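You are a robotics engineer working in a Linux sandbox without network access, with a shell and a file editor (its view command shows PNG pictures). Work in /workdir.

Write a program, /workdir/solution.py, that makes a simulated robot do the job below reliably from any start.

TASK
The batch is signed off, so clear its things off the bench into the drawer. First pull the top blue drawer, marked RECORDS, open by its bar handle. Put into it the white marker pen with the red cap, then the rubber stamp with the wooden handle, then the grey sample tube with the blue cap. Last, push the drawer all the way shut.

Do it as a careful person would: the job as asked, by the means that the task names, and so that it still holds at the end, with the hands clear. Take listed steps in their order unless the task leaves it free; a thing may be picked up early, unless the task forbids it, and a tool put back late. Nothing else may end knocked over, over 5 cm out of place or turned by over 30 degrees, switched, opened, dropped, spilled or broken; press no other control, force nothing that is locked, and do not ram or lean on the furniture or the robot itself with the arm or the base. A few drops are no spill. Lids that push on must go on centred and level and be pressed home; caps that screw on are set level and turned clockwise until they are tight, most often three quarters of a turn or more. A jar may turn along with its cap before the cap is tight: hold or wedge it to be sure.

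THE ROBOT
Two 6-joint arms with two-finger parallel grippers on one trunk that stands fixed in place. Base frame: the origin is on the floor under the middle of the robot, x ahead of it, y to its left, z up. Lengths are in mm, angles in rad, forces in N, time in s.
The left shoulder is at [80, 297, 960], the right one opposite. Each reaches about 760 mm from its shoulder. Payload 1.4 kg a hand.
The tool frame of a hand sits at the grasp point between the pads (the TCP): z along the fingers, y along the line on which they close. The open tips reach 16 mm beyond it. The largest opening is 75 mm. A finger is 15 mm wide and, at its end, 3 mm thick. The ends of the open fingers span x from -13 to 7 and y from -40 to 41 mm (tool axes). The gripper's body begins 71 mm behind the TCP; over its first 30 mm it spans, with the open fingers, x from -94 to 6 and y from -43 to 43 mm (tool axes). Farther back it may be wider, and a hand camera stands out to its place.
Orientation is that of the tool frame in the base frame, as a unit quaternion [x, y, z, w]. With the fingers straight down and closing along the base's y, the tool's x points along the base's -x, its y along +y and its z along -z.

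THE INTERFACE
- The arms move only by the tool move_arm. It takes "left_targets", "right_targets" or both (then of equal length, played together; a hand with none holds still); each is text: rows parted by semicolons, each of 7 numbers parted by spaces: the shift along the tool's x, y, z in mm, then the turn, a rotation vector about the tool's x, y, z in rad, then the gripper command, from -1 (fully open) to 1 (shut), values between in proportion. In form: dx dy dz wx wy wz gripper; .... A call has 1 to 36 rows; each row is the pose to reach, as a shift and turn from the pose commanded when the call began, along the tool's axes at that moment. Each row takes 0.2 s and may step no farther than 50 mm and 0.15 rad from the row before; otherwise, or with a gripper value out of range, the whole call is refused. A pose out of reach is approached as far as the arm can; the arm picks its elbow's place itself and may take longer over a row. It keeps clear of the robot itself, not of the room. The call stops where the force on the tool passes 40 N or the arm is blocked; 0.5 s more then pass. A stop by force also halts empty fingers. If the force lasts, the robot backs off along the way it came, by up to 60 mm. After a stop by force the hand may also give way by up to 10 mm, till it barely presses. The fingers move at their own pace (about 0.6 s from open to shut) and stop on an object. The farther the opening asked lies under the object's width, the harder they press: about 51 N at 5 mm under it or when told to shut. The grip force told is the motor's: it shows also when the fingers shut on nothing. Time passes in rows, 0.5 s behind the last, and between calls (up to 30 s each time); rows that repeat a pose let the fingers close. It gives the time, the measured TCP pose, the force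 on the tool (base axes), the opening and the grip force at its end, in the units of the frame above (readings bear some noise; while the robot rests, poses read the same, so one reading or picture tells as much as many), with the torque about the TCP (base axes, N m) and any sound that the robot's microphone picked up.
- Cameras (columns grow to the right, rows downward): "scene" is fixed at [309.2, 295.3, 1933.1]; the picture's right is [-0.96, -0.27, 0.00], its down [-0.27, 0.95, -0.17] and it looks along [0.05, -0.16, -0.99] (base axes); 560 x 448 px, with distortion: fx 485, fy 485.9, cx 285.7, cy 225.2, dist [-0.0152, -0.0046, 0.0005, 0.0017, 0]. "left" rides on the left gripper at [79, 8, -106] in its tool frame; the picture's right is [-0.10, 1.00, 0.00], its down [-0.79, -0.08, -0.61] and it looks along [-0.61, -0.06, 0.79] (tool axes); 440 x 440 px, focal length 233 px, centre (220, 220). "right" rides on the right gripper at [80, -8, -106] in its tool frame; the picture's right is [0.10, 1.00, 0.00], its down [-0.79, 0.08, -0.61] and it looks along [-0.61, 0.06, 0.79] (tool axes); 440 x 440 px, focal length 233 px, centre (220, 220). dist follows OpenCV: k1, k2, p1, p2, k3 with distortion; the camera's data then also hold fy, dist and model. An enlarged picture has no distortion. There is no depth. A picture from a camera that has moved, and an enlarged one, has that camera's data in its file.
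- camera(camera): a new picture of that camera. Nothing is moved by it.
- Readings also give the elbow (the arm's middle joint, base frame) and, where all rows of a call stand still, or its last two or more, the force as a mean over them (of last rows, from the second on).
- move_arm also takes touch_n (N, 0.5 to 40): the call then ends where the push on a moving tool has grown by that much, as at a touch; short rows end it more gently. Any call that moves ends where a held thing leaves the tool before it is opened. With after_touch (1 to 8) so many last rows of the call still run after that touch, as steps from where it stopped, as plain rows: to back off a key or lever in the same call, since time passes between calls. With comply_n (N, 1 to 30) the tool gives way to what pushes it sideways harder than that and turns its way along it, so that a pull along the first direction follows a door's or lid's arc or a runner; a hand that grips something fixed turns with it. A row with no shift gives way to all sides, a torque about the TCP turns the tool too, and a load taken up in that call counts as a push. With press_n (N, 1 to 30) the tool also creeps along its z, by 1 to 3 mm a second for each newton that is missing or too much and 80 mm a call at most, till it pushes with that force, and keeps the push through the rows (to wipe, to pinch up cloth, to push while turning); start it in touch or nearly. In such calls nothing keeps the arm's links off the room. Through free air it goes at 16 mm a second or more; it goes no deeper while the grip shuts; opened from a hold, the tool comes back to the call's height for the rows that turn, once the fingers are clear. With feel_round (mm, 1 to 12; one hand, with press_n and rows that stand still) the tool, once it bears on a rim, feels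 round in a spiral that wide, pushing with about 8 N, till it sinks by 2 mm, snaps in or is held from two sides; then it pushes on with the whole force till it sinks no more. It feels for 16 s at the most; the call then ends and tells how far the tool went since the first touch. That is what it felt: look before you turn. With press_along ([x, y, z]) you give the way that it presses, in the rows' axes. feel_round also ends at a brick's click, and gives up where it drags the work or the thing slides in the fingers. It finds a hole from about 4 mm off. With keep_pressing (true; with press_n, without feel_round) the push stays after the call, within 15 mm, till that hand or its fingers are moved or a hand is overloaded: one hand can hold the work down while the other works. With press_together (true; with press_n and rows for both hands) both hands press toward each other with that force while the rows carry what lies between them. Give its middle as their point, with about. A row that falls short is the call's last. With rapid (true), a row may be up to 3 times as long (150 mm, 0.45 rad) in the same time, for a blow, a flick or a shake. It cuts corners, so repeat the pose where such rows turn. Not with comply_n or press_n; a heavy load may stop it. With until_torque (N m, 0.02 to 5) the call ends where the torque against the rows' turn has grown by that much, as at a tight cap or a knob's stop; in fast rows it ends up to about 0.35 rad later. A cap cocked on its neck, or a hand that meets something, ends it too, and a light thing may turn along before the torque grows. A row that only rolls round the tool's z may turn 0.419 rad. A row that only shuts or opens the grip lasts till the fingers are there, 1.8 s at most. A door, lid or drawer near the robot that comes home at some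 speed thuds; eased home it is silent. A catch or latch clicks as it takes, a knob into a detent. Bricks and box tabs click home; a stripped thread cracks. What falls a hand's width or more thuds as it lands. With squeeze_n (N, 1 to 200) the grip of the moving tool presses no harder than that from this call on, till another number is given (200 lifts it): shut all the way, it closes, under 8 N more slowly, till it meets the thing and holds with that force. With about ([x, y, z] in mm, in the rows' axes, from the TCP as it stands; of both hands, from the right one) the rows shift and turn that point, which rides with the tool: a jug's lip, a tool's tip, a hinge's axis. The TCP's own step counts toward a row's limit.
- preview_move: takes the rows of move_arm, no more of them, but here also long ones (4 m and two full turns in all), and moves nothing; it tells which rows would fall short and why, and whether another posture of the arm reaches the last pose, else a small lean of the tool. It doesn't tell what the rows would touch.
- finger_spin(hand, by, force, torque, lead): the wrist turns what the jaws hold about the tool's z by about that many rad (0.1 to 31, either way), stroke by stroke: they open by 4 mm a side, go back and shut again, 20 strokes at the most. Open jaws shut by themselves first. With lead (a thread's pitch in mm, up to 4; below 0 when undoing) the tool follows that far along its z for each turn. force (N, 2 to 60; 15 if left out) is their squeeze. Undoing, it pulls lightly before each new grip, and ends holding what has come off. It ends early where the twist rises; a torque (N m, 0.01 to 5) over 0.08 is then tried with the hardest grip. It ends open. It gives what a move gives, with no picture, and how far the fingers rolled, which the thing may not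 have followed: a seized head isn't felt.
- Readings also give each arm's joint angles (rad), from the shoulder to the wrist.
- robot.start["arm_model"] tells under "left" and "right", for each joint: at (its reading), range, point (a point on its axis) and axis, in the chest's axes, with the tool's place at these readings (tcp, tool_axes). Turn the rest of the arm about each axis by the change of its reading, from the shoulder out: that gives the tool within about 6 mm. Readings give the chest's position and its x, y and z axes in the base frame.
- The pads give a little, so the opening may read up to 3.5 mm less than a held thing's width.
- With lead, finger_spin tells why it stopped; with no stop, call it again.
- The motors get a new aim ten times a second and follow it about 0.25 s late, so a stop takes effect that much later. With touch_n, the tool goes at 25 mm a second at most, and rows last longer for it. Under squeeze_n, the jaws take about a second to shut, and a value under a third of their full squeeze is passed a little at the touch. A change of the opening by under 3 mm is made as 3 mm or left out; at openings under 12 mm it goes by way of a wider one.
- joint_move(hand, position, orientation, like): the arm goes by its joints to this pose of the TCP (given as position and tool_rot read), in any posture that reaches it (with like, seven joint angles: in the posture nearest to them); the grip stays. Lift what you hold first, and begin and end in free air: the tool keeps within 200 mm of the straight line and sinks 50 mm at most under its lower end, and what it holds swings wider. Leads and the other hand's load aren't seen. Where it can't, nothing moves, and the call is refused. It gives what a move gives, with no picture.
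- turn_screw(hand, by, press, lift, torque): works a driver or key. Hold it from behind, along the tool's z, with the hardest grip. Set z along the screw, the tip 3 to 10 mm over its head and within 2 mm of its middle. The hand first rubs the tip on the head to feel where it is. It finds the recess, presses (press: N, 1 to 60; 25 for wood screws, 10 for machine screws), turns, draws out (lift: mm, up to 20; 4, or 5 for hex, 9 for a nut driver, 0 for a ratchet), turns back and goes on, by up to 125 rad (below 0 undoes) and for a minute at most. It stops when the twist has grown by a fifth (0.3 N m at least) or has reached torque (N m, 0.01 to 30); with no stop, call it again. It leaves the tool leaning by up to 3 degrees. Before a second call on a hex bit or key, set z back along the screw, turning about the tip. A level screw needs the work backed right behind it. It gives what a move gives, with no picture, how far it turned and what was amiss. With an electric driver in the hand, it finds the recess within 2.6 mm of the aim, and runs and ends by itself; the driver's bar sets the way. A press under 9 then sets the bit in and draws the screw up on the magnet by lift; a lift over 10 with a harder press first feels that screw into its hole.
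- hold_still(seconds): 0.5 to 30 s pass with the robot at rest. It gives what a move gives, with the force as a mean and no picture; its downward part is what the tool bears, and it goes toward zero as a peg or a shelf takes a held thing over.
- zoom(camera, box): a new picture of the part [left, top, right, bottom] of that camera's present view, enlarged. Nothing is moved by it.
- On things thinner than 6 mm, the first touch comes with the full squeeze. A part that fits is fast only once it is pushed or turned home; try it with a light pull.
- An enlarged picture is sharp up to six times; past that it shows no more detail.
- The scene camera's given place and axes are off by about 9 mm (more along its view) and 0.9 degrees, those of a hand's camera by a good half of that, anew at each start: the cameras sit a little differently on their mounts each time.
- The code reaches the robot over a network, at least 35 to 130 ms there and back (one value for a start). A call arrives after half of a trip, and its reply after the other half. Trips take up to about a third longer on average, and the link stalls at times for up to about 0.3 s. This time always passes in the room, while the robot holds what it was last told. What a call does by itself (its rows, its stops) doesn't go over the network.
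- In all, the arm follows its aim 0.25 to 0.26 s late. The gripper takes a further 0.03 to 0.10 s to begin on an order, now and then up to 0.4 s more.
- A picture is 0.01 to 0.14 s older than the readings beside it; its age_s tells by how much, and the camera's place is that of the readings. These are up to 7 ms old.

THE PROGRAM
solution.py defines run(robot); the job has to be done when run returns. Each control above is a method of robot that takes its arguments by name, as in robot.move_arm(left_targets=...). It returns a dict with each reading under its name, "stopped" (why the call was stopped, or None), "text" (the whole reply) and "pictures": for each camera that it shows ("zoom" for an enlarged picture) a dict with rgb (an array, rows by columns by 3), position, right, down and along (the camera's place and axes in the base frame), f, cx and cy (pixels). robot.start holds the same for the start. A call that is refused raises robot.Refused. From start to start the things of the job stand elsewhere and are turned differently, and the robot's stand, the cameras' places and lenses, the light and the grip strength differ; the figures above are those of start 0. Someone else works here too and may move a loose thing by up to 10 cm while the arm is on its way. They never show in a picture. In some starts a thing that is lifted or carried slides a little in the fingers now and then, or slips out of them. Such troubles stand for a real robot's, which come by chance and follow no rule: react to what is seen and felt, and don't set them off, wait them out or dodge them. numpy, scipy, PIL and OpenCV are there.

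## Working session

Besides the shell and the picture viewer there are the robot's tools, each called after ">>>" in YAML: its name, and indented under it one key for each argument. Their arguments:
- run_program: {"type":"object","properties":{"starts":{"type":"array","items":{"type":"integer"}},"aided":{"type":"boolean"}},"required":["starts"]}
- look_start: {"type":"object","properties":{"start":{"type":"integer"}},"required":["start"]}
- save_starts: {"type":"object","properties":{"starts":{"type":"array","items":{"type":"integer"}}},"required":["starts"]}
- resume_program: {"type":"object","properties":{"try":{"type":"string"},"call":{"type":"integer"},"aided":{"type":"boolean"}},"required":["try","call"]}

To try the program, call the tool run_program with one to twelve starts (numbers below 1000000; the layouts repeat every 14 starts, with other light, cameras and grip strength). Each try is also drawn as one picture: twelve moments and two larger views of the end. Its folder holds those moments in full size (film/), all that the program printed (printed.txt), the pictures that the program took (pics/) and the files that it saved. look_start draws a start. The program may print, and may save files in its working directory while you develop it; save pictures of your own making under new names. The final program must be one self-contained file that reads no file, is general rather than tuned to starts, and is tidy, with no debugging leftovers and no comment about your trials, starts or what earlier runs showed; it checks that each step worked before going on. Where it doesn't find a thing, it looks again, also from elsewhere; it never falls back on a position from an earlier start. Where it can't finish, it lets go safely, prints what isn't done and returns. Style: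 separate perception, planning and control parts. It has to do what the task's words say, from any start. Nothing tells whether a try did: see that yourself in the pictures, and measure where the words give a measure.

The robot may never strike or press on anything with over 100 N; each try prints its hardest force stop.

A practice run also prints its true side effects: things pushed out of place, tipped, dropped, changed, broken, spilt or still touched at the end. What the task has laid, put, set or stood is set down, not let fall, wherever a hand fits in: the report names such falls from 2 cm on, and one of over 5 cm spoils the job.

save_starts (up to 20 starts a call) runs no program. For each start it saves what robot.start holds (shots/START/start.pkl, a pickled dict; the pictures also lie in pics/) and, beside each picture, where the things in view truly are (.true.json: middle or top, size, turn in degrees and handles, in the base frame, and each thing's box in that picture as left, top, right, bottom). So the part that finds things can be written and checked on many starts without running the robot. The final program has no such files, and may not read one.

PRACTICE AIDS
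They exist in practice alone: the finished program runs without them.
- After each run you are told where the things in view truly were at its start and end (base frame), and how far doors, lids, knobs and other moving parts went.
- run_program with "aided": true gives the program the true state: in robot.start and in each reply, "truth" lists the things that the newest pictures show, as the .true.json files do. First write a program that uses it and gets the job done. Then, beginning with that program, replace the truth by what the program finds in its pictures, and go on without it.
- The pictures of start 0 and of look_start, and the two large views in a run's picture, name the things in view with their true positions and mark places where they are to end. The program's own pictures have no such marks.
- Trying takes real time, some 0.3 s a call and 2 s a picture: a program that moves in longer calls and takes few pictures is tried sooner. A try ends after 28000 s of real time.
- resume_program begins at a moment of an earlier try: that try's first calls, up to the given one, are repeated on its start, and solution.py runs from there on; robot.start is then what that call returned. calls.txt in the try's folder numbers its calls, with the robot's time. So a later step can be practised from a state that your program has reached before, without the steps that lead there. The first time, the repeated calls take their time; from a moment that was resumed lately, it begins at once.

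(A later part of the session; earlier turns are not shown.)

```bash
cd /workdir; sed -n 470,492p dev/parts/20_perception.py; cat dev/parts/30_planning.py
```

```text
def fit_bars(picture, bench, sides, ends, span):
    """`sides` holds rays that graze a bar, with its height and the side; `ends` rays to a bar's end, with the way."""
    def side_misfit(seen):
        camera = inv(seen)
        ways = sides[:, :3] @ camera[:3, :3].T
        to_bar = np.c_[np.full(len(sides), -camera[0, 3]), sides[:, 3] - camera[2, 3]]
        passing = (to_bar[:, 0] * ways[:, 2] - to_bar[:, 1] * ways[:, 0]) / norm(ways[:, ::2], axis=1)
        return (passing * sides[:, 4] - BAR_THICKNESS / 2) / norm(to_bar, axis=1) * picture.focal[0]

    def residuals(seen):
        end_misfit = plane_hits(inv(seen), ends[:, :3])[:, 1] - ends[:, 3] * BAR_HALF_LENGTH
        return np.r_[edge_residuals(side_misfit(seen), 1.0), softened(end_misfit / 5)]

    searching = span > 100
    if len(sides) < 30 or (searching and len(set(ends[:, 3])) < 2):
        return None
    fit = fit_level_pose(picture, residuals, bench, (4, span, 0.012) if searching else (1, 6, 0.004))
    misfit = side_misfit(inv(picture.camera(fit.errors)) @ fit.pose)
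    return fit if np.median(abs(misfit - np.median(misfit))) < 1.0 and fit.errors @ fit.errors < 40 else None


# ======================================================================================
# Planning: clearance, routes, viewpoints, the pull on the drawer, grasps and landings
# ======================================================================================

LEVERS = np.array([450, 450, 350, 220, 170, 150.0])  # mm that the hand moves per rad of each joint
JOINT_MARGIN = 0.05
TRAVEL_MARGIN, CLOSE_MARGIN, LANDING_MARGIN = 32.0, 9.0, 12.0
BACK_OFF, BAR_BACK_OFF, LIFT = 45.0, 55.0, 35.0
LEAST_OPENING, AMPLE_OPENING, BAR_GAP = 200.0, 340.0, 46.0
HOME_PUSH = 25.0  # how far the command may have to lie beyond the shut drawer
BAR_IN_HAND = shift(5, 0, 1)  # the tool, seen from the middle of its grip on the bar
RANDOM = np.random.default_rng(0)


def box_distance(points, boxes):
    nearest = np.full(points.shape[:-1], 1e4, np.float32)
    axes = np.moveaxis(points, -1, 0).astype(np.float32, order="C")
    for box in np.asarray(boxes, np.float32):
        x, y, z = (np.maximum(box[2 * i] - axes[i], axes[i] - box[2 * i + 1]) for i in range(3))
        outside = np.sqrt(np.maximum(x, 0) ** 2 + np.maximum(y, 0) ** 2 + np.maximum(z, 0) ** 2)
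        nearest = np.minimum(nearest, outside + np.minimum(np.maximum(np.maximum(x, y), z), 0))
    return nearest


def ball_distance(points, balls):
    if not len(balls):
        return np.full(points.shape[:-1], 1e4)
    return (cdist(points.reshape(-1, 3), balls[:, :3]) - balls[:, 3]).min(1).reshape(points.shape[:-1])


def travel(postures, others):
    return norm((postures - others) * LEVERS, axis=-1)


@dataclass(frozen=True)
class Space:
    """What one arm has to keep clear of. Only the fingers and their load may meet the touchable items."""
    arm: ArmModel
    bench: np.ndarray
    boxes: tuple
    balls: np.ndarray
    touchable_boxes: tuple = ()
    touchable_balls: np.ndarray = field(default_factory=NO_BALLS.copy)
    gap: float = WIDEST_GAP
    load: np.ndarray = field(default_factory=NO_BALLS.copy)  # in the tool frame

    def touching(self, *boxes):
        return replace(self, boxes=tuple(box for box in self.boxes if box not in boxes),
                       touchable_boxes=self.touchable_boxes + boxes)

    def holding(self, kind, held):
        return replace(self, load=moved_balls(held, kind.balls))

    def distance(self, points):
        return np.minimum.reduce([box_distance(apply(inv(self.bench), points), self.boxes),
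                                  box_distance(points, ROBOT_BOXES), ball_distance(points, self.balls)])

    def clearance(self, postures):
        """The least distance to an obstacle for each posture; far below zero if it cannot be taken."""
        flat = postures.reshape(-1, 6)
        result = np.full(len(flat), -1e3)
        usable = np.flatnonzero(joint_room(flat) > 0)
        for i in range(0, len(usable), 200):
            result[usable[i:i + 200]] = self._clearance(flat[usable[i:i + 200]])
        return result.reshape(postures.shape[:-1])

    def _clearance(self, postures):
        upper, fore, hand, tool = self.arm.body_balls(postures)
        tips = moved_balls(tool, np.r_[finger_balls(self.gap), self.load])
        body = np.concatenate([fore, hand], 1)
        every = np.concatenate([upper, body, tips], 1)
        touchable = np.minimum(box_distance(apply(inv(self.bench), body[..., :3]), self.touchable_boxes),
                               ball_distance(body[..., :3], self.touchable_balls))
        shoulder = np.broadcast_to(np.r_[self.arm.foot - (0, 0, 15), 55], (len(postures), 1, 4))
        own, end = np.concatenate([upper, shoulder], 1)[:, None], np.concatenate([hand, tips], 1)[:, :, None]
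        to_itself = norm(end[..., :3] - own[..., :3], axis=-1) - end[..., 3] - own[..., 3]
        return np.minimum.reduce([(self.distance(every[..., :3]) - every[..., 3]).min(1),
                                  (touchable - body[..., 3]).min(1), to_itself.min((1, 2))])

    def rate(self, tools):
        """For rows of tool poses to be taken in turn: their postures, joint room and clearance."""
        postures = self.arm.solve(tools)
        room = joint_room(postures).min(-1)
        clear = np.full(len(postures), -1e3)
        clear[room > JOINT_MARGIN] = self.clearance(postures[room > JOINT_MARGIN]).min(-1)
        return postures, room, clear


def free_space(world, arm, idle_balls, target=None):
    """The obstacles for an arm; the thing of the kind `target` counts as touchable."""
    balls = np.r_[world.thing_balls(k for k in world.things if k is not target), idle_balls]
    return Space(arm, world.bench, world.furniture(), balls,
                 touchable_balls=world.thing_balls(k for k in world.things if k is target))


def plan_route(space, start, goal, leeway=None, margins=(TRAVEL_MARGIN, 20.0, CLOSE_MARGIN)):
    """Postures that lead to the goal, or None. `leeway` is a further clearance, reckoned from tool poses."""
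    ends = np.clip([start, goal], JOINT_LOW + 0.01, JOINT_HIGH - 0.01)
    measures = [space.clearance] + ([lambda postures: leeway(space.arm.tool(postures))] if leeway else [])
    at_ends = [measure(ends) for measure in measures]
    for margin in margins:
        def passable(postures):
            relief = 0.2 * travel(postures[:, None], ends) - 4
            return np.all([measure(postures) >= np.minimum((there + relief).min(1), margin)
                           for measure, there in zip(measures, at_ends)], 0)

        route = search_roadmap(ends, passable, space.arm)
        if route is not None:
            return route
    return None


def roadmap_postures(ends, arm, count):
    along = ends[0] + RANDOM.uniform(0, 1, (count, 1)) * (ends[1] - ends[0])
    along[::3] = ends[RANDOM.integers(2, size=len(along[::3]))]
    size = RANDOM.uniform(0.15, 1, (count, 1))
    tools = arm.tool(along)
    moved = turn(Z, RANDOM.normal(0, 0.4, count) * size[:, 0]) @ tools
    moved[:, :3, 3] = place(tools) + size * RANDOM.normal((0, 0, 50), (110, 110, 80), (count, 3))
    return np.r_[arm.solve(moved), along + size * RANDOM.normal(0, 0.45, (count, 6))]


def search_roadmap(ends, passable, arm):
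    """A roadmap search that checks only the legs of the routes that it considers."""
    def leg_is_free(a, b):
        return passable(np.linspace(a, b, int(travel(a, b) / 14) + 2)).all()

    if leg_is_free(*ends):
        return ends[1:]
    nodes = roadmap_postures(ends, arm, 400)
    nodes = np.r_[ends, nodes[passable(nodes)][:350]]
    cost = cdist(nodes * LEVERS, nodes * LEVERS) ** 1.7
    checked = set()
    for _ in range(80):
        before = dijkstra(cost, indices=1, return_predecessors=True)[1]
        if before[0] < 0:
            return None
        path = [0]
        while path[-1] != 1:
            path.append(before[path[-1]])
        legs = set(zip(path, path[1:]))
        blocked = [(a, b) for a, b in legs - checked if not leg_is_free(nodes[a], nodes[b])]
        checked |= legs
        for a, b in blocked:
            cost[a, b] = cost[b, a] = 0
        if not blocked:
            route = [0]
            while route[-1] != 1:
                ahead = path[path.index(route[-1]) + 1:]
                route.append(next((n for n in ahead[:0:-1] if leg_is_free(nodes[route[-1]], nodes[n])), ahead[0]))
            return nodes[route[1:]]
    return None


def carrying_leeway(world, kind, held, upright):
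    """Keeps a load over the bench or the drawer, where it can be picked up again, and about level."""
    def leeway(tools):
        things = tools @ held
        lean = np.arccos(np.clip(things[:, 2, :3] @ upright[2, :3], -1, 1))
        return np.minimum(world.inset(middle_of(kind, things)), TRAVEL_MARGIN + 60 * (0.5 - lean))
    return leeway


def plan_views(space, targets, ranges, elevations, near, acceptable=None):
    """Postures from which the hand camera has all targets in the part of its picture that the fingers
    leave free, the best first."""
    count, middle, arm = 6000, targets.mean(0), space.arm
    outward = np.arctan2(*(middle - arm.foot)[1::-1])
    tools = (turn(Z, outward + RANDOM.uniform(-1.2, 1.2, count))
             @ turn(Y, np.pi / 2 + RANDOM.uniform(*elevations, count)) @ turn(Z, RANDOM.uniform(-1.7, 1.7, count)))
    sight = unit(RANDOM.uniform((-0.35, -0.6, 1), (0.35, -0.35, 1), (count, 3)))
    sight *= RANDOM.uniform(*ranges, (count, 1))
    tools[:, :3, 3] = middle - apply(tools @ arm.mount, sight[:, None])[:, 0]
    cameras = tools @ arm.mount
    seen = apply(inv(cameras), targets)
    across, down = seen[..., 0] / abs(seen[..., 2]), seen[..., 1] / abs(seen[..., 2])
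    framing = np.minimum.reduce([0.9 - abs(across), down + 0.92, -0.13 - down]).min(1)
    postures = arm.solve(tools)
    keep = (framing > 0) & (joint_room(postures) > 2 * JOINT_MARGIN)
    if acceptable:
        keep &= acceptable(place(cameras))
    score = 6 * np.minimum(framing, 0.2) - travel(postures, near) / 400
    best = np.flatnonzero(keep)[np.argsort(-score[keep])][:500]
    eyes = place(cameras[best])
    sight_lines = np.linspace(eyes, middle + 50 * unit(eyes - middle), 10)
    hidden = space.touching(OVER_THE_THINGS).distance(sight_lines).min(0) < 0
    clear = space.clearance(postures[best])
    score = np.where(hidden | (clear < 20), -np.inf, score[best] + np.minimum(clear, 45) / 20)
    return postures[best[np.argsort(-score)[:min(3, np.isfinite(score).sum())]]]


def plan_parking(space, eye, targets, shunned, near):
    """A folded posture, away from the shunned balls, that leaves the targets in the sight of a camera at `eye`."""
    heading, out, height, pitch = combinations(np.arange(-80, 81, 10) * DEG, (190, 230, 270), (1000, 1050, 1100),
                                               np.array([55, 70, 85]) * DEG)
    tools = shift(*space.arm.foot[:2]) @ turn(Z, heading) @ shift(out, 0, height) @ turn(Y, np.pi / 2 + pitch)
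    postures, room, clear = space.rate(tools[:, None])
    postures, clear = postures[clear > 0, 0], clear[clear > 0]
    sight_lines = np.linspace(targets, eye, 16).reshape(-1, 3)
    body = np.concatenate(space.arm.body_balls(postures)[:3], 1)
    aside, apart = ((ball_distance(body[..., :3], balls) - body[..., 3]).min(1)
                    for balls in (np.c_[sight_lines, np.zeros(len(sight_lines))], shunned))
    score = 3 * np.minimum(clear, 50) + 2 * np.minimum(apart, 90) + np.minimum(aside, 130) - travel(postures, near) / 30
    return postures[np.argmax(score)] if len(postures) else near


@dataclass(frozen=True)
class Pull:
    arm: ArmModel
    openings: np.ndarray
    tools: np.ndarray  # the tool on the bar at each of the openings, in the bench frame
    score: float

    def tool_at(self, opening):
        step = int(np.clip(np.searchsorted(self.openings, opening), 1, len(self.openings) - 1))
        before, after = shift(self.openings[step - 1:step + 1]) @ self.tools[step - 1:step + 1]
        part = np.clip((opening - self.openings[step - 1]) / (self.openings[step] - self.openings[step - 1]), 0, 1)
        offset = part * (place(after) - place(before)) - (opening, 0, 0)
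        return nudged(before, offset, part * rotation_vector(after @ inv(before)))

    def swept_balls(self, bench):
        postures = self.arm.solve(bench @ np.r_[self.tools[::2], self.tools[[0, -1]] @ shift(z=-BAR_BACK_OFF)])
        return np.concatenate(self.arm.body_balls(postures[joint_room(postures) > 0])[:3], 1).reshape(-1, 4)


def rate_bar_grips(space, grips, opening):
    """The merit of each grip on the bar at an opening, and whether the hand can come and go there."""
    floor, bar, front, *sides = drawer_boxes(opening)
    space = replace(space, gap=BAR_GAP, boxes=(*FURNITURE, floor, *sides)).touching(CABINETS, bar, front)
    tools = space.bench @ shift(-opening) @ grips
    _, room, clear = space.rate(tools[:, None])
    usable = (room > 1.6 * JOINT_MARGIN) & (clear > CLOSE_MARGIN)
    free = usable.copy()
    free[usable] = space.rate(tools[usable, None] @ shift(z=-BAR_BACK_OFF))[2] > CLOSE_MARGIN
    return np.where(usable, 12 * np.minimum(room, 0.3) + np.minimum(clear, 30) / 6, -np.inf), free


def plan_pull(space):
    """How an arm draws the drawer out far and with room to spare, turning little on the bar; or None."""
    pitch, yaw, roll, along = combinations(np.arange(12, 69, 7) * DEG, np.arange(-48, 49, 8) * DEG,
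                                           (-np.pi / 2, np.pi / 2), (-50, 0, 50))
    grips = (shift(0, along, BAR_HEIGHTS[0]) @ turn(Y, pitch) @ turn(Z, yaw) @ turn(Y, np.pi / 2)
             @ turn(Z, roll) @ BAR_IN_HAND)
    states = np.c_[pitch, yaw, roll, along]
    change = cdist(states, states)
    change = np.where(change < 12 * DEG, 4 * change, np.inf)
    openings = np.arange(0, AMPLE_OPENING + 1, 20)
    front = apply(space.bench @ shift(-openings), np.linspace((0, -290, 780), (0, 290, 780), 30))
    openings = openings[np.minimum.accumulate(box_distance(front, ROBOT_BOXES).min(1)) > 25]
    merit, free = rate_bar_grips(space, grips, 0)
    free &= joint_room(space.arm.solve(space.bench @ shift(HOME_PUSH) @ grips)) > JOINT_MARGIN / 2
    total = np.where(free, merit / 2 - 3 * abs(yaw) - 4 * abs(pitch - 20 * DEG) - abs(along) / 70, -np.inf)
    history, best = [], None
    for opening in openings[1:]:
        merit, free = rate_bar_grips(space, grips, opening)
        history.append(np.argmax(total - change, 1))
        total = np.max(total - change, 1) + (merit - 8) / 12
        final = np.where(free, total + merit / 2 + opening / 20, -np.inf)
        if opening >= LEAST_OPENING and final.max() > (best.score if best else -np.inf):
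            path = [np.argmax(final)]
            for before in history[::-1]:
                path.insert(0, before[path[0]])
            best = Pull(space.arm, openings[:len(path)], shift(-openings[:len(path)]) @ grips[path], final.max())
    return best


@dataclass(frozen=True)
class Grasp:
    kind: Kind
    pose: np.ndarray  # of the thing as it rests
    tool: np.ndarray
    held: np.ndarray  # the thing in the tool frame, once the fingers have shut
    gap: float        # of the fingers on their way in
    width: float
    score: float

    @property
    def loose_gap(self):
        return self.width + 22

    def following(self, pose):
        """The same grasp on the thing at a nearby pose. A standing thing is round where it is taken."""
        if stands(pose):
            tool = shift(*place(pose) - place(self.pose)) @ self.tool
            return replace(self, pose=pose, tool=tool, held=inv(tool) @ pose)
        return replace(self, pose=pose, tool=pose @ inv(self.pose) @ self.tool)


def grasp_candidates(kind, pose):
    """Tool poses, the thing's pose in each after closing, how awkward each is, and the width to be gripped."""
    if stands(pose):
        height, width = kind.standing_grip
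        rolls = (-30, -15, 0, 15, 30) if kind is STAMP else (0,)  # the stamp's knob is a ball
        heading, lean, roll = combinations(np.arange(0, 360, 7.5) * DEG, np.arange(-14, 78, 7) * DEG, np.array(rolls) * DEG)
        tools = (shift(*apply(pose, np.array([[0, 0, height]]))[0]) @ turn(Z, heading) @ turn(Y, -lean)
                 @ POINTING_DOWN @ turn(Z, roll) @ shift(x=4))
        return tools, inv(tools) @ pose, ((lean - 10 * DEG) / (35 * DEG)) ** 2 + abs(roll) / (15 * DEG), width
    middle, half_length, width = kind.lying_grip
    along, flip, skew, lean, roll = combinations(
        np.unique(middle + half_length * np.array([-1, -0.5, 0, 0.5, 1])), (0, np.pi),
        np.arange(-44, 45, 11) * DEG, np.array([-20, -10, 0, 10, 20, 28, 35, 42]) * DEG,
        np.array([-14, -7, 0, 7, 14]) * DEG)
    centre = shift(*apply(pose, np.c_[0 * along, 0 * along, along]).T) @ turn(Z, heading_of(pose) + flip)
    attitude = turn(X, roll) @ turn(Y, -lean) @ POINTING_DOWN
    tips = apply(attitude, np.r_[finger_corners(width, 1)[:4], finger_corners(width, -1)[:4]])
    lowest = pose[Z, 3] - rest_of(kind, pose)[Z, 3] - place(centre)[:, Z]
    aligned = shift(-tips[..., 0].mean(1), -tips[..., 1].mean(1), lowest - tips[..., 2].min(1)) @ attitude
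    awkward = (skew / (20 * DEG)) ** 2 + (roll / (11 * DEG)) ** 2 + (lean / (30 * DEG)) ** 2 + ((along - middle) / 40) ** 2
    return centre @ turn(Z, skew) @ aligned, inv(centre @ aligned) @ pose, awkward, width


def lifted(tools):
    """Raised, and drawn back a little if the fingers lean."""
    back = -0.4 * LIFT * tools[..., :3, Z]
    return shift(back[..., 0], back[..., 1], LIFT) @ tools


def taking_poses(tools):
    return np.stack([tools @ shift(z=-BACK_OFF), tools @ shift(z=-BACK_OFF / 2), tools, lifted(tools)], -3)


def times_tried(world, tools):
    return sum((norm(place(tools) - place(vain), axis=1) < 25) & (norm(tools[:, :3, :3] - vain[:3, :3], axis=(1, 2)) < 0.4)
               for vain in world.vain_tools)


def plan_grasps(space, world, kind):
    """The grasps that the arm can make on a thing, the best first."""
    pose = world.things[kind]
    tools, held, awkward, width = grasp_candidates(kind, pose)
    poses = taking_poses(tools)
    room = joint_room(space.arm.solve(poses)).min(1)
    score = 10 * np.minimum(room, 0.3) - awkward - 1.5 * times_tried(world, tools)
    order = np.argsort(-np.where(room > JOINT_MARGIN, score, -np.inf))[:min(400, np.sum(room > JOINT_MARGIN))]
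    space, grasps = space.touching(*world.supports(pose)), []
    for gap, penalty in ((min(width + 45, WIDEST_GAP), 0), (width + 26, 1)):
        clear = replace(space, gap=gap).rate(poses[order])[2]
        grasps += [Grasp(kind, pose, tools[i], held[i], gap, width,
                         score[i] + min(c, 28) / 5 - penalty) for i, c in zip(order, clear) if c > CLOSE_MARGIN]
    return sorted(grasps, key=lambda grasp: -grasp.score)


def leaving_poses(tools):
    return np.stack([shift(z=LIFT + 10) @ tools, tools, tools @ shift(z=-BACK_OFF)], -3)


def rate_landings(space, world, grasp, level, spots):
    """Poses of the held thing on spots (x, y in the bench frame) of a level, and their scores."""
    index, heading = combinations(np.arange(len(spots)), np.arange(0, 360, 15) * DEG)
    rest = rest_of(grasp.kind, grasp.pose)
    centred = shift(*-middle_of(grasp.kind, rest)[:2]) @ rest
    poses = world.bench @ shift(*spots[index].T, level) @ turn(Z, heading) @ centred
    tools = poses @ inv(grasp.held)
    space = replace(space, gap=grasp.loose_gap, touchable_balls=NO_BALLS).holding(grasp.kind, grasp.held)
    postures, room, clear = space.touching(*world.supports(poses[0])).rate(leaving_poses(tools))
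    way = np.nan_to_num(travel(postures[:, 1], space.arm.solve(grasp.tool)))
    score = (np.interp(clear, (LANDING_MARGIN, 24, 48), (-2, 4, 8)) + 8 * np.minimum(room, 0.25) - way / 400
             - 4 * times_tried(world, tools))
    return poses[clear > LANDING_MARGIN], score[clear > LANDING_MARGIN]


def plan_landing_in_drawer(space, world, grasp):
    """Where to set the held thing down in the drawer, and a score; or None."""
    spots = np.array(combinations(np.arange(-45, FRONT_BACK - world.opening + 44, -20), np.arange(-200, 201, 33))).T
    poses, score = rate_landings(space, world, grasp, DRAWER_FLOOR, spots)
    return (poses[np.argmax(score)], score.max()) if len(poses) else None


def plan_landing_on_bench(space, world, grasp):
    """A free spot on the bench, as handy for the arm as may be, and a score; or None."""
    spots = np.array(combinations(np.arange(55, 220, 40), np.arange(0, 801, 50))).T
    poses, score = rate_landings(space, world, grasp, BENCH_TOP, spots)
    if not len(poses):
        return None
    middles = middle_of(grasp.kind, poses)
    outward = (middles - space.arm.foot)[:, :2]
    apart = ball_distance(middles, world.thing_balls(k for k in world.things if k is not grasp.kind))
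    score += np.minimum(apart, 200) / 25 - abs(norm(outward, axis=1) - 380) / 30
    if not stands(grasp.pose):
        score += 4 * abs(np.sum(poses[:, :2, Z] * unit(outward), 1))
    return poses[np.argmax(score)], score.max()


def distinct(grasps, count):
    """The best grasps that differ in how the hand leans on the thing."""
    chosen = []
    for grasp in grasps:
        up = grasp.held[:3, Z] if stands(grasp.pose) else grasp.held[:3, :3].ravel()
        if all(norm(up - other) > 0.15 for _, other in chosen):
            chosen.append((grasp, up))
    return [grasp for grasp, _ in chosen[:count]]


def plan_transfer(space, world, kind, plan_landing):
    """The best grasp that also has a landing, or None."""
    best, best_score = None, -np.inf
    for grasp in distinct(plan_grasps(space, world, kind), 6):
        if grasp.score + 9 < best_score:
            break
        landing = plan_landing(space, world, grasp)
        if landing and grasp.score + landing[1] > best_score:
            best, best_score = grasp, grasp.score + landing[1]
    return best
```

```bash
cd /workdir; cat dev/parts/40_control.py
```

```text
# ======================================================================================
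# Control: one arm with its gripper and camera
# ======================================================================================

PLAY = np.array([4, 12, 12, 10, 6, 3]) / 1000  # how far each joint trails its command
BRISK, STEADY, SLOW, CREEPING = 36.0, 20.0, 7.0, 1.0  # mm a row
ROW_TURN, CALL_TURN, CALL_ROWS = 0.115, 1.4, 36
LIGHT_PUSH = 3.0
NO_ERRORS = np.zeros(9)


class Hand:
    """Drives one arm by postures. The command leads each joint by its play, so that the joint arrives."""

    def __init__(self, robot, side):
        self.robot, self.side = robot, side
        self.reading = robot.start
        self.arm = ArmModel(side, np.eye(4))
        first = Picture.from_reply(robot.start["pictures"][side])
        self.arm.mount = inv(self.tool) @ first.pose
        self.camera = HandCamera(self.arm)
        self.camera.fingertips.add(first)
        self.goal = self.command = self.posture
        self.grip = -1.0

    @property
    def posture(self):
        return np.array(self.reading[self.side + "_joint angles"])[[0, 1, 3, 4, 5, 6]]

    @property
    def tool(self):
        return self.arm.tool(self.posture)

    @property
    def gap(self):
        return self.reading[self.side + "_finger_gap"]

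    @property
    def force(self):
        return norm(self.reading[self.side + "_ft_force"])

    @property
    def lag(self):
        return place(self.tool) - place(self.arm.tool(self.goal))

    def balls(self):
        """The arm with the room that the robot keeps between the two arms."""
        *body, tool = self.arm.body_balls(self.posture)
        return np.concatenate(body + [moved_balls(tool, finger_balls(self.gap))]) + (0, 0, 0, 20)

    def picture(self):
        return self.camera.picture(self.robot.camera(camera=self.side)["pictures"][self.side], self.posture, self.gap)

    def steps(self, start, end, pace):
        """Postures from start (left out) to end that are no more than one row apart."""
        tools = self.arm.tool(np.linspace(start, end, 13), NO_ERRORS)
        moves = inv(tools[:-1]) @ tools[1:]
        rows = max(norm(place(moves), axis=1).max() / pace, norm(rotation_vector(moves), axis=1).max() / ROW_TURN)
        return list(np.linspace(start, end, int(12 * rows) + 2)[1:])

    def send(self, commands, **options):
        """Plays commanded postures. False if the robot stopped short; the command is then where the arm is."""
        commands = [step for a, b in zip([self.command] + commands, commands) for step in self.steps(a, b, 48)]
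        while commands:
            moves = inv(self.arm.tool(self.command, NO_ERRORS)) @ self.arm.tool(np.array(commands[:CALL_ROWS]), NO_ERRORS)
            rows = np.c_[place(moves), rotation_vector(moves), np.full(len(moves), self.grip)]
            rows = rows[np.maximum.accumulate(norm(rows[:, 3:6], axis=1)) < CALL_TURN]
            text = ";".join(" ".join(f"{value:.5f}" for value in row) for row in rows)
            self.reading = self.robot.move_arm(**{self.side + "_targets": text}, **options)
            if self.reading["stopped"]:
                self.goal = self.command = self.posture
                return False
            if any("out of reach" in key for key in self.reading):
                self.relax()
                return False
            self.command, commands = commands[len(rows) - 1], commands[len(rows):]
        return True

    def follow(self, postures, pace, pause=True):
        """Moves through postures, with a pause at each so that no corner is cut."""
        lead, commands = self.command - self.goal, []
        for posture in postures:
            for step in self.steps(self.goal, posture, pace):
                lead = np.clip(lead + 4 * (step - self.goal), -PLAY, PLAY)
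                commands.append(step + lead)
                self.goal = step
            commands += commands[-1:] * pause
        return self.send(commands)

    def glide(self, tool, pace=SLOW):
        """Moves the tool along a straight line. False if that is out of reach or the arm was stopped."""
        start = self.arm.tool(self.goal)
        turning = rotation_vector(tool @ inv(start))
        line = [nudged(start, part * (place(tool) - place(start)), part * turning) for part in np.linspace(0, 1, 4)[1:]]
        postures = self.arm.solve(np.array(line))
        return joint_room(postures).min() > 0 and self.follow(postures, pace, pause=False)

    def settle(self, within=3):
        """Works off what friction has left between the goal and the readings."""
        for _ in range(4):
            error = self.goal - self.posture
            if norm(self.lag) < within and abs(error).max() < 0.025:
                break
            way = np.sign(error) * (abs(error) * LEVERS > 0.7)
            lead = np.clip(way * (self.command - self.posture), 0.8 * PLAY, 3 * PLAY + 0.01)
            if not self.send([np.where(way, self.goal + way * lead, self.command)]):
                break

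    def relax(self):
        """Takes the command back to where the arm is, so that it presses no more."""
        self.goal = self.command = self.posture
        position, orientation, joints = (self.reading[f"{self.side}_{name}"] for name in ("position", "tool_rot", "joint angles"))
        with suppress(self.robot.Refused):
            self.reading = self.robot.joint_move(hand=self.side, position=position, orientation=orientation, like=joints)

    def touch_down(self, depth):
        """Sinks till something bears the hand, by about `depth` at most. True if it touched.
        A light push stays on, so the arm must relax before it moves on."""
        heights = [self.tool[Z, 3]]
        while heights[0] - heights[-1] < depth:
            if not self.send([self.command] * 10, press_n=LIGHT_PUSH, press_along=(-self.tool[Z, :3]).tolist()):
                break
            heights.append(self.tool[Z, 3])
            if heights[-2] - heights[-1] < 5:
                return True
        return False

    def open_to(self, gap):
        grip = max(1 - 2 * gap / WIDEST_GAP, -1.0)
        if grip != self.grip:
            self.grip = grip
            self.send([self.command] * 2)

    def shut(self, force):
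        self.grip = 1.0
        self.send([self.command] * 3, squeeze_n=force)

    def holds(self, width):
        return self.grip == 1.0 and 0.6 * width < self.gap < width + 7
```

```bash
cd /workdir; cat dev/parts/50_job.py
```

```text
# ======================================================================================
# The job
# ======================================================================================

BAR_SQUEEZE, THING_SQUEEZE = 40, 25
GOOD_GRASP = 2.0


class Failure(Exception):
    pass


class Job:
    def __init__(self, robot):
        self.robot = robot
        self.world = World()
        self.hands = [Hand(robot, "left"), Hand(robot, "right")]
        self.eye = np.array(robot.start["pictures"]["scene"]["position"])
        self.parked = set()
        self.pull = self.pull_errors = self.shut_reading = None

    # ---- Moving about

    def other(self, hand):
        return self.hands[hand is self.hands[0]]

    def space(self, hand, target=None):
        return free_space(self.world, hand.arm, self.other(hand).balls(), target)

    def high_space(self, hand):
        """The obstacles, with the whole layer in which things stand on the bench as one more."""
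        space = self.space(hand)
        return replace(space, boxes=space.boxes + (OVER_THE_THINGS,))

    def go(self, hand, posture):
        """Takes the empty hand to a posture, well over the things on the bench if that can be done."""
        self.parked.discard(hand)
        for _ in range(2 * (joint_room(posture) > 0)):
            high, route = replace(self.high_space(hand), gap=hand.gap), None
            if high.clearance(np.array([hand.goal, posture])).min() > 0:
                route = plan_route(high, hand.goal, posture, margins=(TRAVEL_MARGIN,))
            if route is None:
                route = plan_route(replace(self.space(hand), gap=hand.gap), hand.goal, posture)
            if route is not None and hand.follow(route, BRISK if travel(hand.goal, posture) > 250 else STEADY):
                return True
        return False

    def park(self, hand):
        """Folds an arm away from the bench and the drawer, and out of the scene camera's way."""
        if hand in self.parked:
            return
        world = self.world
        x, y = combinations((-250, -100, 60, 220), np.arange(-200, 701, 150))
        work = np.r_[np.c_[x, y, np.where(x < 0, DRAWER_FLOOR, BENCH_TOP)][(x > 0) | (y < 260)],
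                     [(FRONT_FACE - world.opening, -FRONT_HALF_WIDTH, FRONT_TOP)]]
        shunned = self.pull.swept_balls(world.bench) if self.pull and hand is not self.puller() else NO_BALLS
        if self.go(hand, plan_parking(self.high_space(hand), self.eye, apply(world.bench, work), shunned, hand.posture)):
            self.parked.add(hand)

    def nearest_first(self, point):
        return sorted(self.hands, key=lambda hand: norm(hand.arm.foot - point))

    # ---- Finding the things

    def scene_picture(self):
        return Picture.from_reply(self.robot.camera(camera="scene")["pictures"]["scene"])

    def zoom_on(self, picture, pixel, half=56):
        left, top = np.clip(pixel - half, 0, np.array(picture.rgb.shape[1::-1]) - 2 * half).astype(int).tolist()
        reply = self.robot.zoom(camera="scene", box=[left, top, left + 2 * half, top + 2 * half])
        return Picture.from_reply(reply["pictures"]["zoom"])

    def look_from_above(self, kinds):
        """Looks for things with the scene camera, enlarging each likely patch."""
        picture = self.scene_picture()
        for kind in kinds:
            for pixel in ThingFinder(picture, self.world, kind).likely_pixels()[:3]:
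                fit = ThingFinder(self.zoom_on(picture, pixel), self.world, kind).find()
                if fit:
                    self.world.put(kind, fit.pose)
                    break

    def look(self, hand, target):
        """Takes in all things that the hand camera shows. True if the target is among them."""
        picture, seen = hand.picture(), False
        for kind in [k for k in KINDS[::-1] if k is not target and not self.world.in_drawer(k)] + [target]:
            fit = ThingFinder(picture, self.world, kind).find()
            seen = fit is not None
            if seen:
                hand.camera.learn(fit)
                self.world.put(kind, fit.pose, fit.anchored)
        return seen

    def look_over(self, hand, points, target, near, tries=2):
        """Goes where the hand camera has the points in view and looks for the target."""
        for _ in range(tries):
            views = plan_views(self.high_space(hand), points, (200, 380), (0.45, 1.65), near)
            if any(self.go(hand, view) for view in views):
                hand.open_to(WIDEST_GAP)
                if self.look(hand, target):
                    return True
            near = near + RANDOM.normal(0, 0.5, 6)
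        return False

    def search(self, kind):
        """Looks for a thing whose place isn't known: from above, with the arms aside, then by hand."""
        for hand in self.hands:
            self.park(hand)
        self.look_from_above([kind])
        spots = [(-self.world.opening / 2 + 25, y, DRAWER_FLOOR) for y in (150, 0, -150)]
        spots += [(x, y, BENCH_TOP) for y in (350, 550, 150, 750, -50, -250) for x in (70, 220) if y > 0 or x < 100]
        for spot in apply(self.world.bench, np.array(spots)):
            if kind in self.world.things:
                return
            hand = self.nearest_first(spot)[0]
            self.park(self.other(hand))
            self.look_over(hand, spot[None], kind, hand.posture, tries=1)
        if kind not in self.world.things:
            raise Failure(f"the {kind.name} is nowhere to be seen")

    def survey(self):
        for _ in range(3):
            self.world.bench = find_bench(self.scene_picture())
            if self.world.bench is not None:
                return self.look_from_above(KINDS)
        raise Failure("the bench's edge cannot be made out")

    # ---- The drawer

    def find_drawer(self):
        """Looks along the front of the bench for the bars, first to the right of the things."""
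        world = self.world
        beside = [world.local(place(pose))[1] - 400 for pose in world.things.values()]
        for along in np.mean(beside or [0]) + np.array([0, -170, 170, 0, -340, 340, -510, 510, -680, 680]):
            frame = world.bench @ shift(0, along)
            front = apply(frame, np.array([(0, -150, 742), (0, 150, 742), (0, 0, 610), (0, 0, 830)]))
            for hand in self.nearest_first(front.mean(0)):
                views = plan_views(self.space(hand), front, (330, 520), (0.3, 1.2), hand.posture,
                                   lambda eyes: world.local(eyes)[:, 0] < -0.9 * (eyes[:, 2] - BAR_HEIGHTS[0]))
                if any(self.go(hand, view) for view in views):
                    fit = find_bars(hand.picture(), frame, 300)
                    if fit:
                        hand.camera.learn(fit)
                        world.bench, world.drawer_found = fit.pose, True
                        return
                    break
        raise Failure("the drawer's bar cannot be found")

    def sight_bar(self, hand):
        fit = find_bars(hand.picture(), self.world.bench, 30)
        if fit:
            hand.camera.learn(fit)
        return fit is not None

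    def plan_pull(self, hands):
        pulls = [plan_pull(free_space(self.world, hand.arm, NO_BALLS)) for hand in hands]
        self.pull = max(filter(None, pulls), key=lambda pull: pull.score, default=None)
        if self.pull is None:
            raise Failure("no arm can draw the drawer out")
        return self.puller()

    def puller(self):
        return next(hand for hand in self.hands if hand.arm is self.pull.arm)

    def opening_at(self, tool):
        return -self.world.local(place(tool @ inv(BAR_IN_HAND)))[X]

    def come_to_bar(self, hand, opening, distances):
        """Goes in line with the bar, at the first of the distances that has room."""
        postures, _, clear = replace(self.space(hand), gap=hand.gap).rate(
            (self.world.bench @ self.pull.tool_at(opening) @ shift(z=-np.array(distances)))[:, None])
        return any(self.go(hand, posture) for posture in postures[clear > 0, 0])

    def grip_bar(self, hand, opening):
        """Grips the bar from just in front of it; if that fails, the hand ends there again."""
        tool = self.world.bench @ self.pull.tool_at(opening)
        hand.open_to(BAR_GAP)
        hand.glide(tool @ shift(z=-BAR_BACK_OFF / 2))
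        hand.settle()
        if opening == 0:
            self.sight_bar(hand)
        hand.glide(tool)
        hand.settle()
        hand.shut(BAR_SQUEEZE)
        if hand.holds(BAR_THICKNESS):
            return True
        self.leave_bar(hand)
        return False

    def leave_bar(self, hand):
        hand.relax()
        hand.open_to(BAR_GAP)
        hand.glide(hand.tool @ shift(z=-BAR_BACK_OFF))

    def regain_bar(self, hand):
        """Grips the bar of the drawer that stands open, trying farther in if it isn't where it was left."""
        hand.arm.errors = self.pull_errors
        for opening in np.maximum(self.world.opening - np.array([0, 15, -15, 30, 45, 60]), 0):
            if self.come_to_bar(hand, opening, [BAR_BACK_OFF, BAR_BACK_OFF - 10]) and self.grip_bar(hand, opening):
                return
        raise Failure("the drawer's bar cannot be gripped")

    def slide_drawer(self, hand, to, pace):
        """Moves the gripped bar to an opening in short stages. False if the bar is lost or the arm is stopped."""
        start = self.opening_at(hand.arm.tool(hand.goal))
        for stage in np.array_split(np.linspace(start, to, int(abs(to - start) / 15) + 2)[1:], abs(to - start) // 90 + 1):
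            postures = hand.arm.solve(self.world.bench @ np.array([self.pull.tool_at(opening) for opening in stage]))
            moved = joint_room(postures).min() > 0 and hand.follow(postures, pace, pause=False)
            if not hand.holds(BAR_THICKNESS):
                return False
            self.world.opening = max(self.opening_at(hand.tool), 0.0)
            if not moved:
                return False
        return True

    def open_drawer(self):
        hand = self.plan_pull(self.hands)
        self.park(self.other(hand))
        for _ in range(4):
            hand.open_to(WIDEST_GAP)
            if self.come_to_bar(hand, 0, [150, 125, 100, 75]) and self.sight_bar(hand):
                self.plan_pull([hand])
                if self.come_to_bar(hand, 0, [70, BAR_BACK_OFF]) and self.sight_bar(hand) and self.grip_bar(hand, 0):
                    break
            else:
                self.find_drawer()
        else:
            raise Failure("the drawer's bar cannot be gripped")
        self.pull_errors = hand.arm.errors
        self.shut_reading = self.opening_at(hand.tool)
        far = self.pull.openings[-1]
        for attempt in range(3):
            if attempt:
                self.regain_bar(hand)
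            if self.slide_drawer(hand, far, STEADY):
                self.slide_drawer(hand, 2 * far - self.world.opening, SLOW)  # makes up for the arm's give
            self.leave_bar(hand)
            if self.world.opening > far - 45:
                break
        hand.open_to(WIDEST_GAP)
        if self.world.opening < LEAST_OPENING - 20:
            raise Failure("the drawer does not come out")
        self.park(hand)
        self.align_drawer()

    def align_drawer(self):
        """The hand cameras have placed the drawer, and the scene camera the things: this brings them into line."""
        along = find_front_end(self.scene_picture(), self.world)
        if along is not None:
            change = np.r_[np.zeros(6), along * self.world.bench[:3, Y]]
            self.world.bench = self.world.bench @ shift(y=along)
            self.pull_errors = self.pull_errors + change
            for hand in self.hands:
                hand.arm.errors = hand.arm.errors + change * (hand.camera.posture is not None)

    def shut_drawer(self):
        hand = self.puller()
        self.park(self.other(hand))
        for _ in range(3):
            self.regain_bar(hand)
            shut = self.slide_drawer(hand, 30, 2 * SLOW) and self.push_home(hand)
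            self.leave_bar(hand)
            if shut:
                self.world.opening = 0.0
                hand.open_to(WIDEST_GAP)
                return self.park(hand)
        raise Failure("the drawer does not go all the way in")

    def push_home(self, hand):
        """Eases the drawer in till it stands still under a growing push. True if that is where it was shut."""
        left = [np.inf] * 3
        for aim in self.shut_reading + np.arange(12, -HOME_PUSH - 10, -3):
            pushed = hand.glide(self.world.bench @ self.pull.tool_at(aim), CREEPING)
            left.append(self.opening_at(hand.tool) - self.shut_reading)
            if not pushed or left[-1] < 5 and (left[-4] - left[-1] < 2.5 or hand.force > 25):
                break
        return hand.holds(BAR_THICKNESS) and left[-1] < 5

    # ---- The things

    def choose_move(self, hand, kind):
        """The next grasp on the way to having a thing in the drawer, and how to land what is grasped.
        A thing in the way is set aside, and one that cannot go straight into the drawer goes by way of the bench."""
        def best_score(world):
            grasps = plan_grasps(free_space(world, hand.arm, self.other(hand).balls(), kind), world, kind)
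            return grasps[0].score if grasps else -np.inf

        world, space = self.world, self.space(hand, kind)
        direct = plan_transfer(space, world, kind, plan_landing_in_drawer)
        if direct and direct.score > GOOD_GRASP:
            return direct, plan_landing_in_drawer
        as_it_is = best_score(world)
        for neighbour in [k for k in world.things if k is not kind and not world.in_drawer(k)]:
            if best_score(world.without(neighbour)) > as_it_is + 2.5:
                aside = plan_transfer(self.space(hand, neighbour), world, neighbour, plan_landing_on_bench)
                if aside and aside.score > min(as_it_is, GOOD_GRASP):
                    return aside, plan_landing_on_bench
        if direct and direct.score > as_it_is - 4:
            return direct, plan_landing_in_drawer
        return plan_transfer(space, world, kind, plan_landing_on_bench), plan_landing_on_bench

    def follow_up(self, hand, grasp):
        """The grasp on the thing where it was last seen; None if it has moved away or the fingers have no room."""
        world, kind = self.world, grasp.kind
        followed = grasp.following(world.things[kind])
        space = replace(self.space(hand, kind), gap=grasp.gap).touching(*world.supports(grasp.pose))
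        roomy = space.clearance(hand.arm.solve(taking_poses(followed.tool)[1:3])).min() > 3
        return followed if roomy and same_place(kind, followed.pose, grasp.pose, 15) else None

    def line_up(self, hand, grasp):
        """Brings the open fingers just short of a grasp, looking twice. Gives the grasp as it then is, or None."""
        if not self.go(hand, hand.arm.solve(grasp.tool @ shift(z=-BACK_OFF))):
            return None
        grasp = self.follow_up(hand, grasp) if self.look(hand, grasp.kind) else None
        if grasp is None:
            return None
        hand.open_to(grasp.gap)
        if not hand.glide(grasp.tool @ shift(z=-BACK_OFF / 2)):
            return None
        hand.settle()
        self.look(hand, grasp.kind)
        return self.follow_up(hand, grasp)

    def take(self, hand, grasp):
        """Closes the fingers on the thing and lifts it. True if it is in the hand."""
        self.world.handled.add(grasp.kind)
        if stands(grasp.pose):
            there = hand.glide(grasp.tool)
            hand.settle(4)
        else:
            there = hand.glide(shift(z=12) @ grasp.tool) and hand.touch_down(35)
        if there and norm(place(hand.tool) - place(grasp.tool)) < 13:
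            hand.shut(THING_SQUEEZE)
        hand.relax()
        if hand.holds(grasp.width) and not hand.glide(lifted(grasp.tool)):
            hand.glide(shift(z=LIFT / 2) @ grasp.tool)
        return hand.holds(grasp.width)

    def set_down(self, hand, grasp, plan_landing):
        """Carries the held thing to a landing and lowers it till it rests. True if it is there.
        If it stops too high, another place is tried; if it does so again, it has slid down in the fingers."""
        kind, world, height_allowed = grasp.kind, self.world, 14
        for planner in (plan_landing, plan_landing, plan_landing, plan_landing_on_bench):
            landing = planner(self.space(hand, kind), world, grasp)
            if landing is None:
                continue
            above, tool, _ = leaving_poses(landing[0] @ inv(grasp.held))
            space = replace(self.space(hand, kind), gap=hand.gap, touchable_balls=NO_BALLS)
            route = plan_route(space.holding(kind, grasp.held), hand.goal, hand.arm.solve(above),
                               carrying_leeway(world, kind, grasp.held, grasp.pose))
            rests = (route is not None and hand.follow(route, STEADY) and hand.glide(shift(z=20) @ tool)
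                     and hand.touch_down(50))
            hand.relax()
            off = place(hand.tool) - place(tool)
            if not hand.holds(grasp.width):
                return False
            if rests and off[Z] < height_allowed:
                world.put(kind, shift(*off[:2]) @ landing[0])
                return True
            world.vain_tools.append(tool)
            if rests:
                height_allowed = off[Z] + 8
                hand.glide(above)
        raise Failure(f"there is no way to set the {kind.name} down")

    def back_off(self, hand, gap, distance=BACK_OFF):
        hand.open_to(gap)
        hand.glide(hand.arm.tool(hand.goal) @ shift(z=-distance))

    def sight(self, hand, kind):
        """Goes to look at a thing where it should be. True if it is seen."""
        return self.look_over(hand, apply(self.world.things[kind], kind.balls[:, :3]), kind, hand.posture)

    def hand_for(self, kind):
        """The nearest hand that could take a thing if nothing else were in the way."""
        alone = self.world.without(*set(KINDS) - {kind})
        hands = self.nearest_first(place(alone.things[kind]))
        able = (hand for hand in hands if plan_grasps(free_space(alone, hand.arm, NO_BALLS, kind), alone, kind))
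        return next(able, hands[0])

    def transfer(self, hand, grasp, plan_landing):
        """Takes a thing, sets it down and sees where it has come to be."""
        world, kind = self.world, grasp.kind
        taken = self.take(hand, grasp)
        placed = taken and self.set_down(hand, grasp, plan_landing)
        if not taken:
            world.vain_tools.append(grasp.tool)
        if not placed:
            world.put(kind, world.beneath(kind, hand.tool @ grasp.held))
        self.back_off(hand, grasp.loose_gap if taken else grasp.gap)
        seen = placed and self.look(hand, kind) or self.sight(hand, kind)
        if not (seen or placed and world.in_drawer(kind)):  # what was felt to rest in the drawer cannot leave it
            world.forget(kind)

    def move_once(self, kind):
        """One go at moving a thing, or at making way for it."""
        hand = self.hand_for(kind)
        self.park(self.other(hand))
        if not self.sight(hand, kind):
            return self.world.forget(kind)
        if self.world.in_drawer(kind):
            return
        planned, plan_landing = self.choose_move(hand, kind)
        grasp = planned and self.line_up(hand, planned)
        if grasp:
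            self.transfer(hand, grasp, plan_landing)
        elif planned:
            self.world.vain_tools.append(planned.tool)
            if norm(place(hand.tool) - place(planned.tool)) < BACK_OFF * 1.5:
                self.back_off(hand, hand.gap, BACK_OFF / 2)

    def stow(self, kind):
        for _ in range(14):
            self.look_from_above([k for k in KINDS if not self.world.in_drawer(k)])
            if kind not in self.world.things:
                self.search(kind)
            self.move_once(kind)
            if self.world.in_drawer(kind):
                return
        raise Failure(f"the {kind.name} cannot be brought into the drawer")

    def let_go(self):
        """Frees both hands: what is held is first lowered till it rests."""
        for hand in self.hands:
            if hand.grip == 1.0:
                if hand.gap > 3:
                    hand.touch_down(300)
                hand.relax()
                self.back_off(hand, BAR_GAP + 10)


def run(robot):
    job = Job(robot)
    steps = [("find the drawer", lambda: (job.survey(), job.find_drawer())), ("open the drawer", job.open_drawer)]
    steps += [(f"put the {kind.name} into the drawer", partial(job.stow, kind)) for kind in KINDS]
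    steps += [("shut the drawer", job.shut_drawer)]
    for index, (_, step) in enumerate(steps):
        try:
            step()
        except (Failure, robot.Refused) as reason:
            job.let_go()
            print(f"Stopped, as {reason}. Not done: " + "; ".join(name for name, _ in steps[index:]) + ".")
            return
    print("The marker pen, the rubber stamp and the sample tube are in the drawer, and it is shut.")
```

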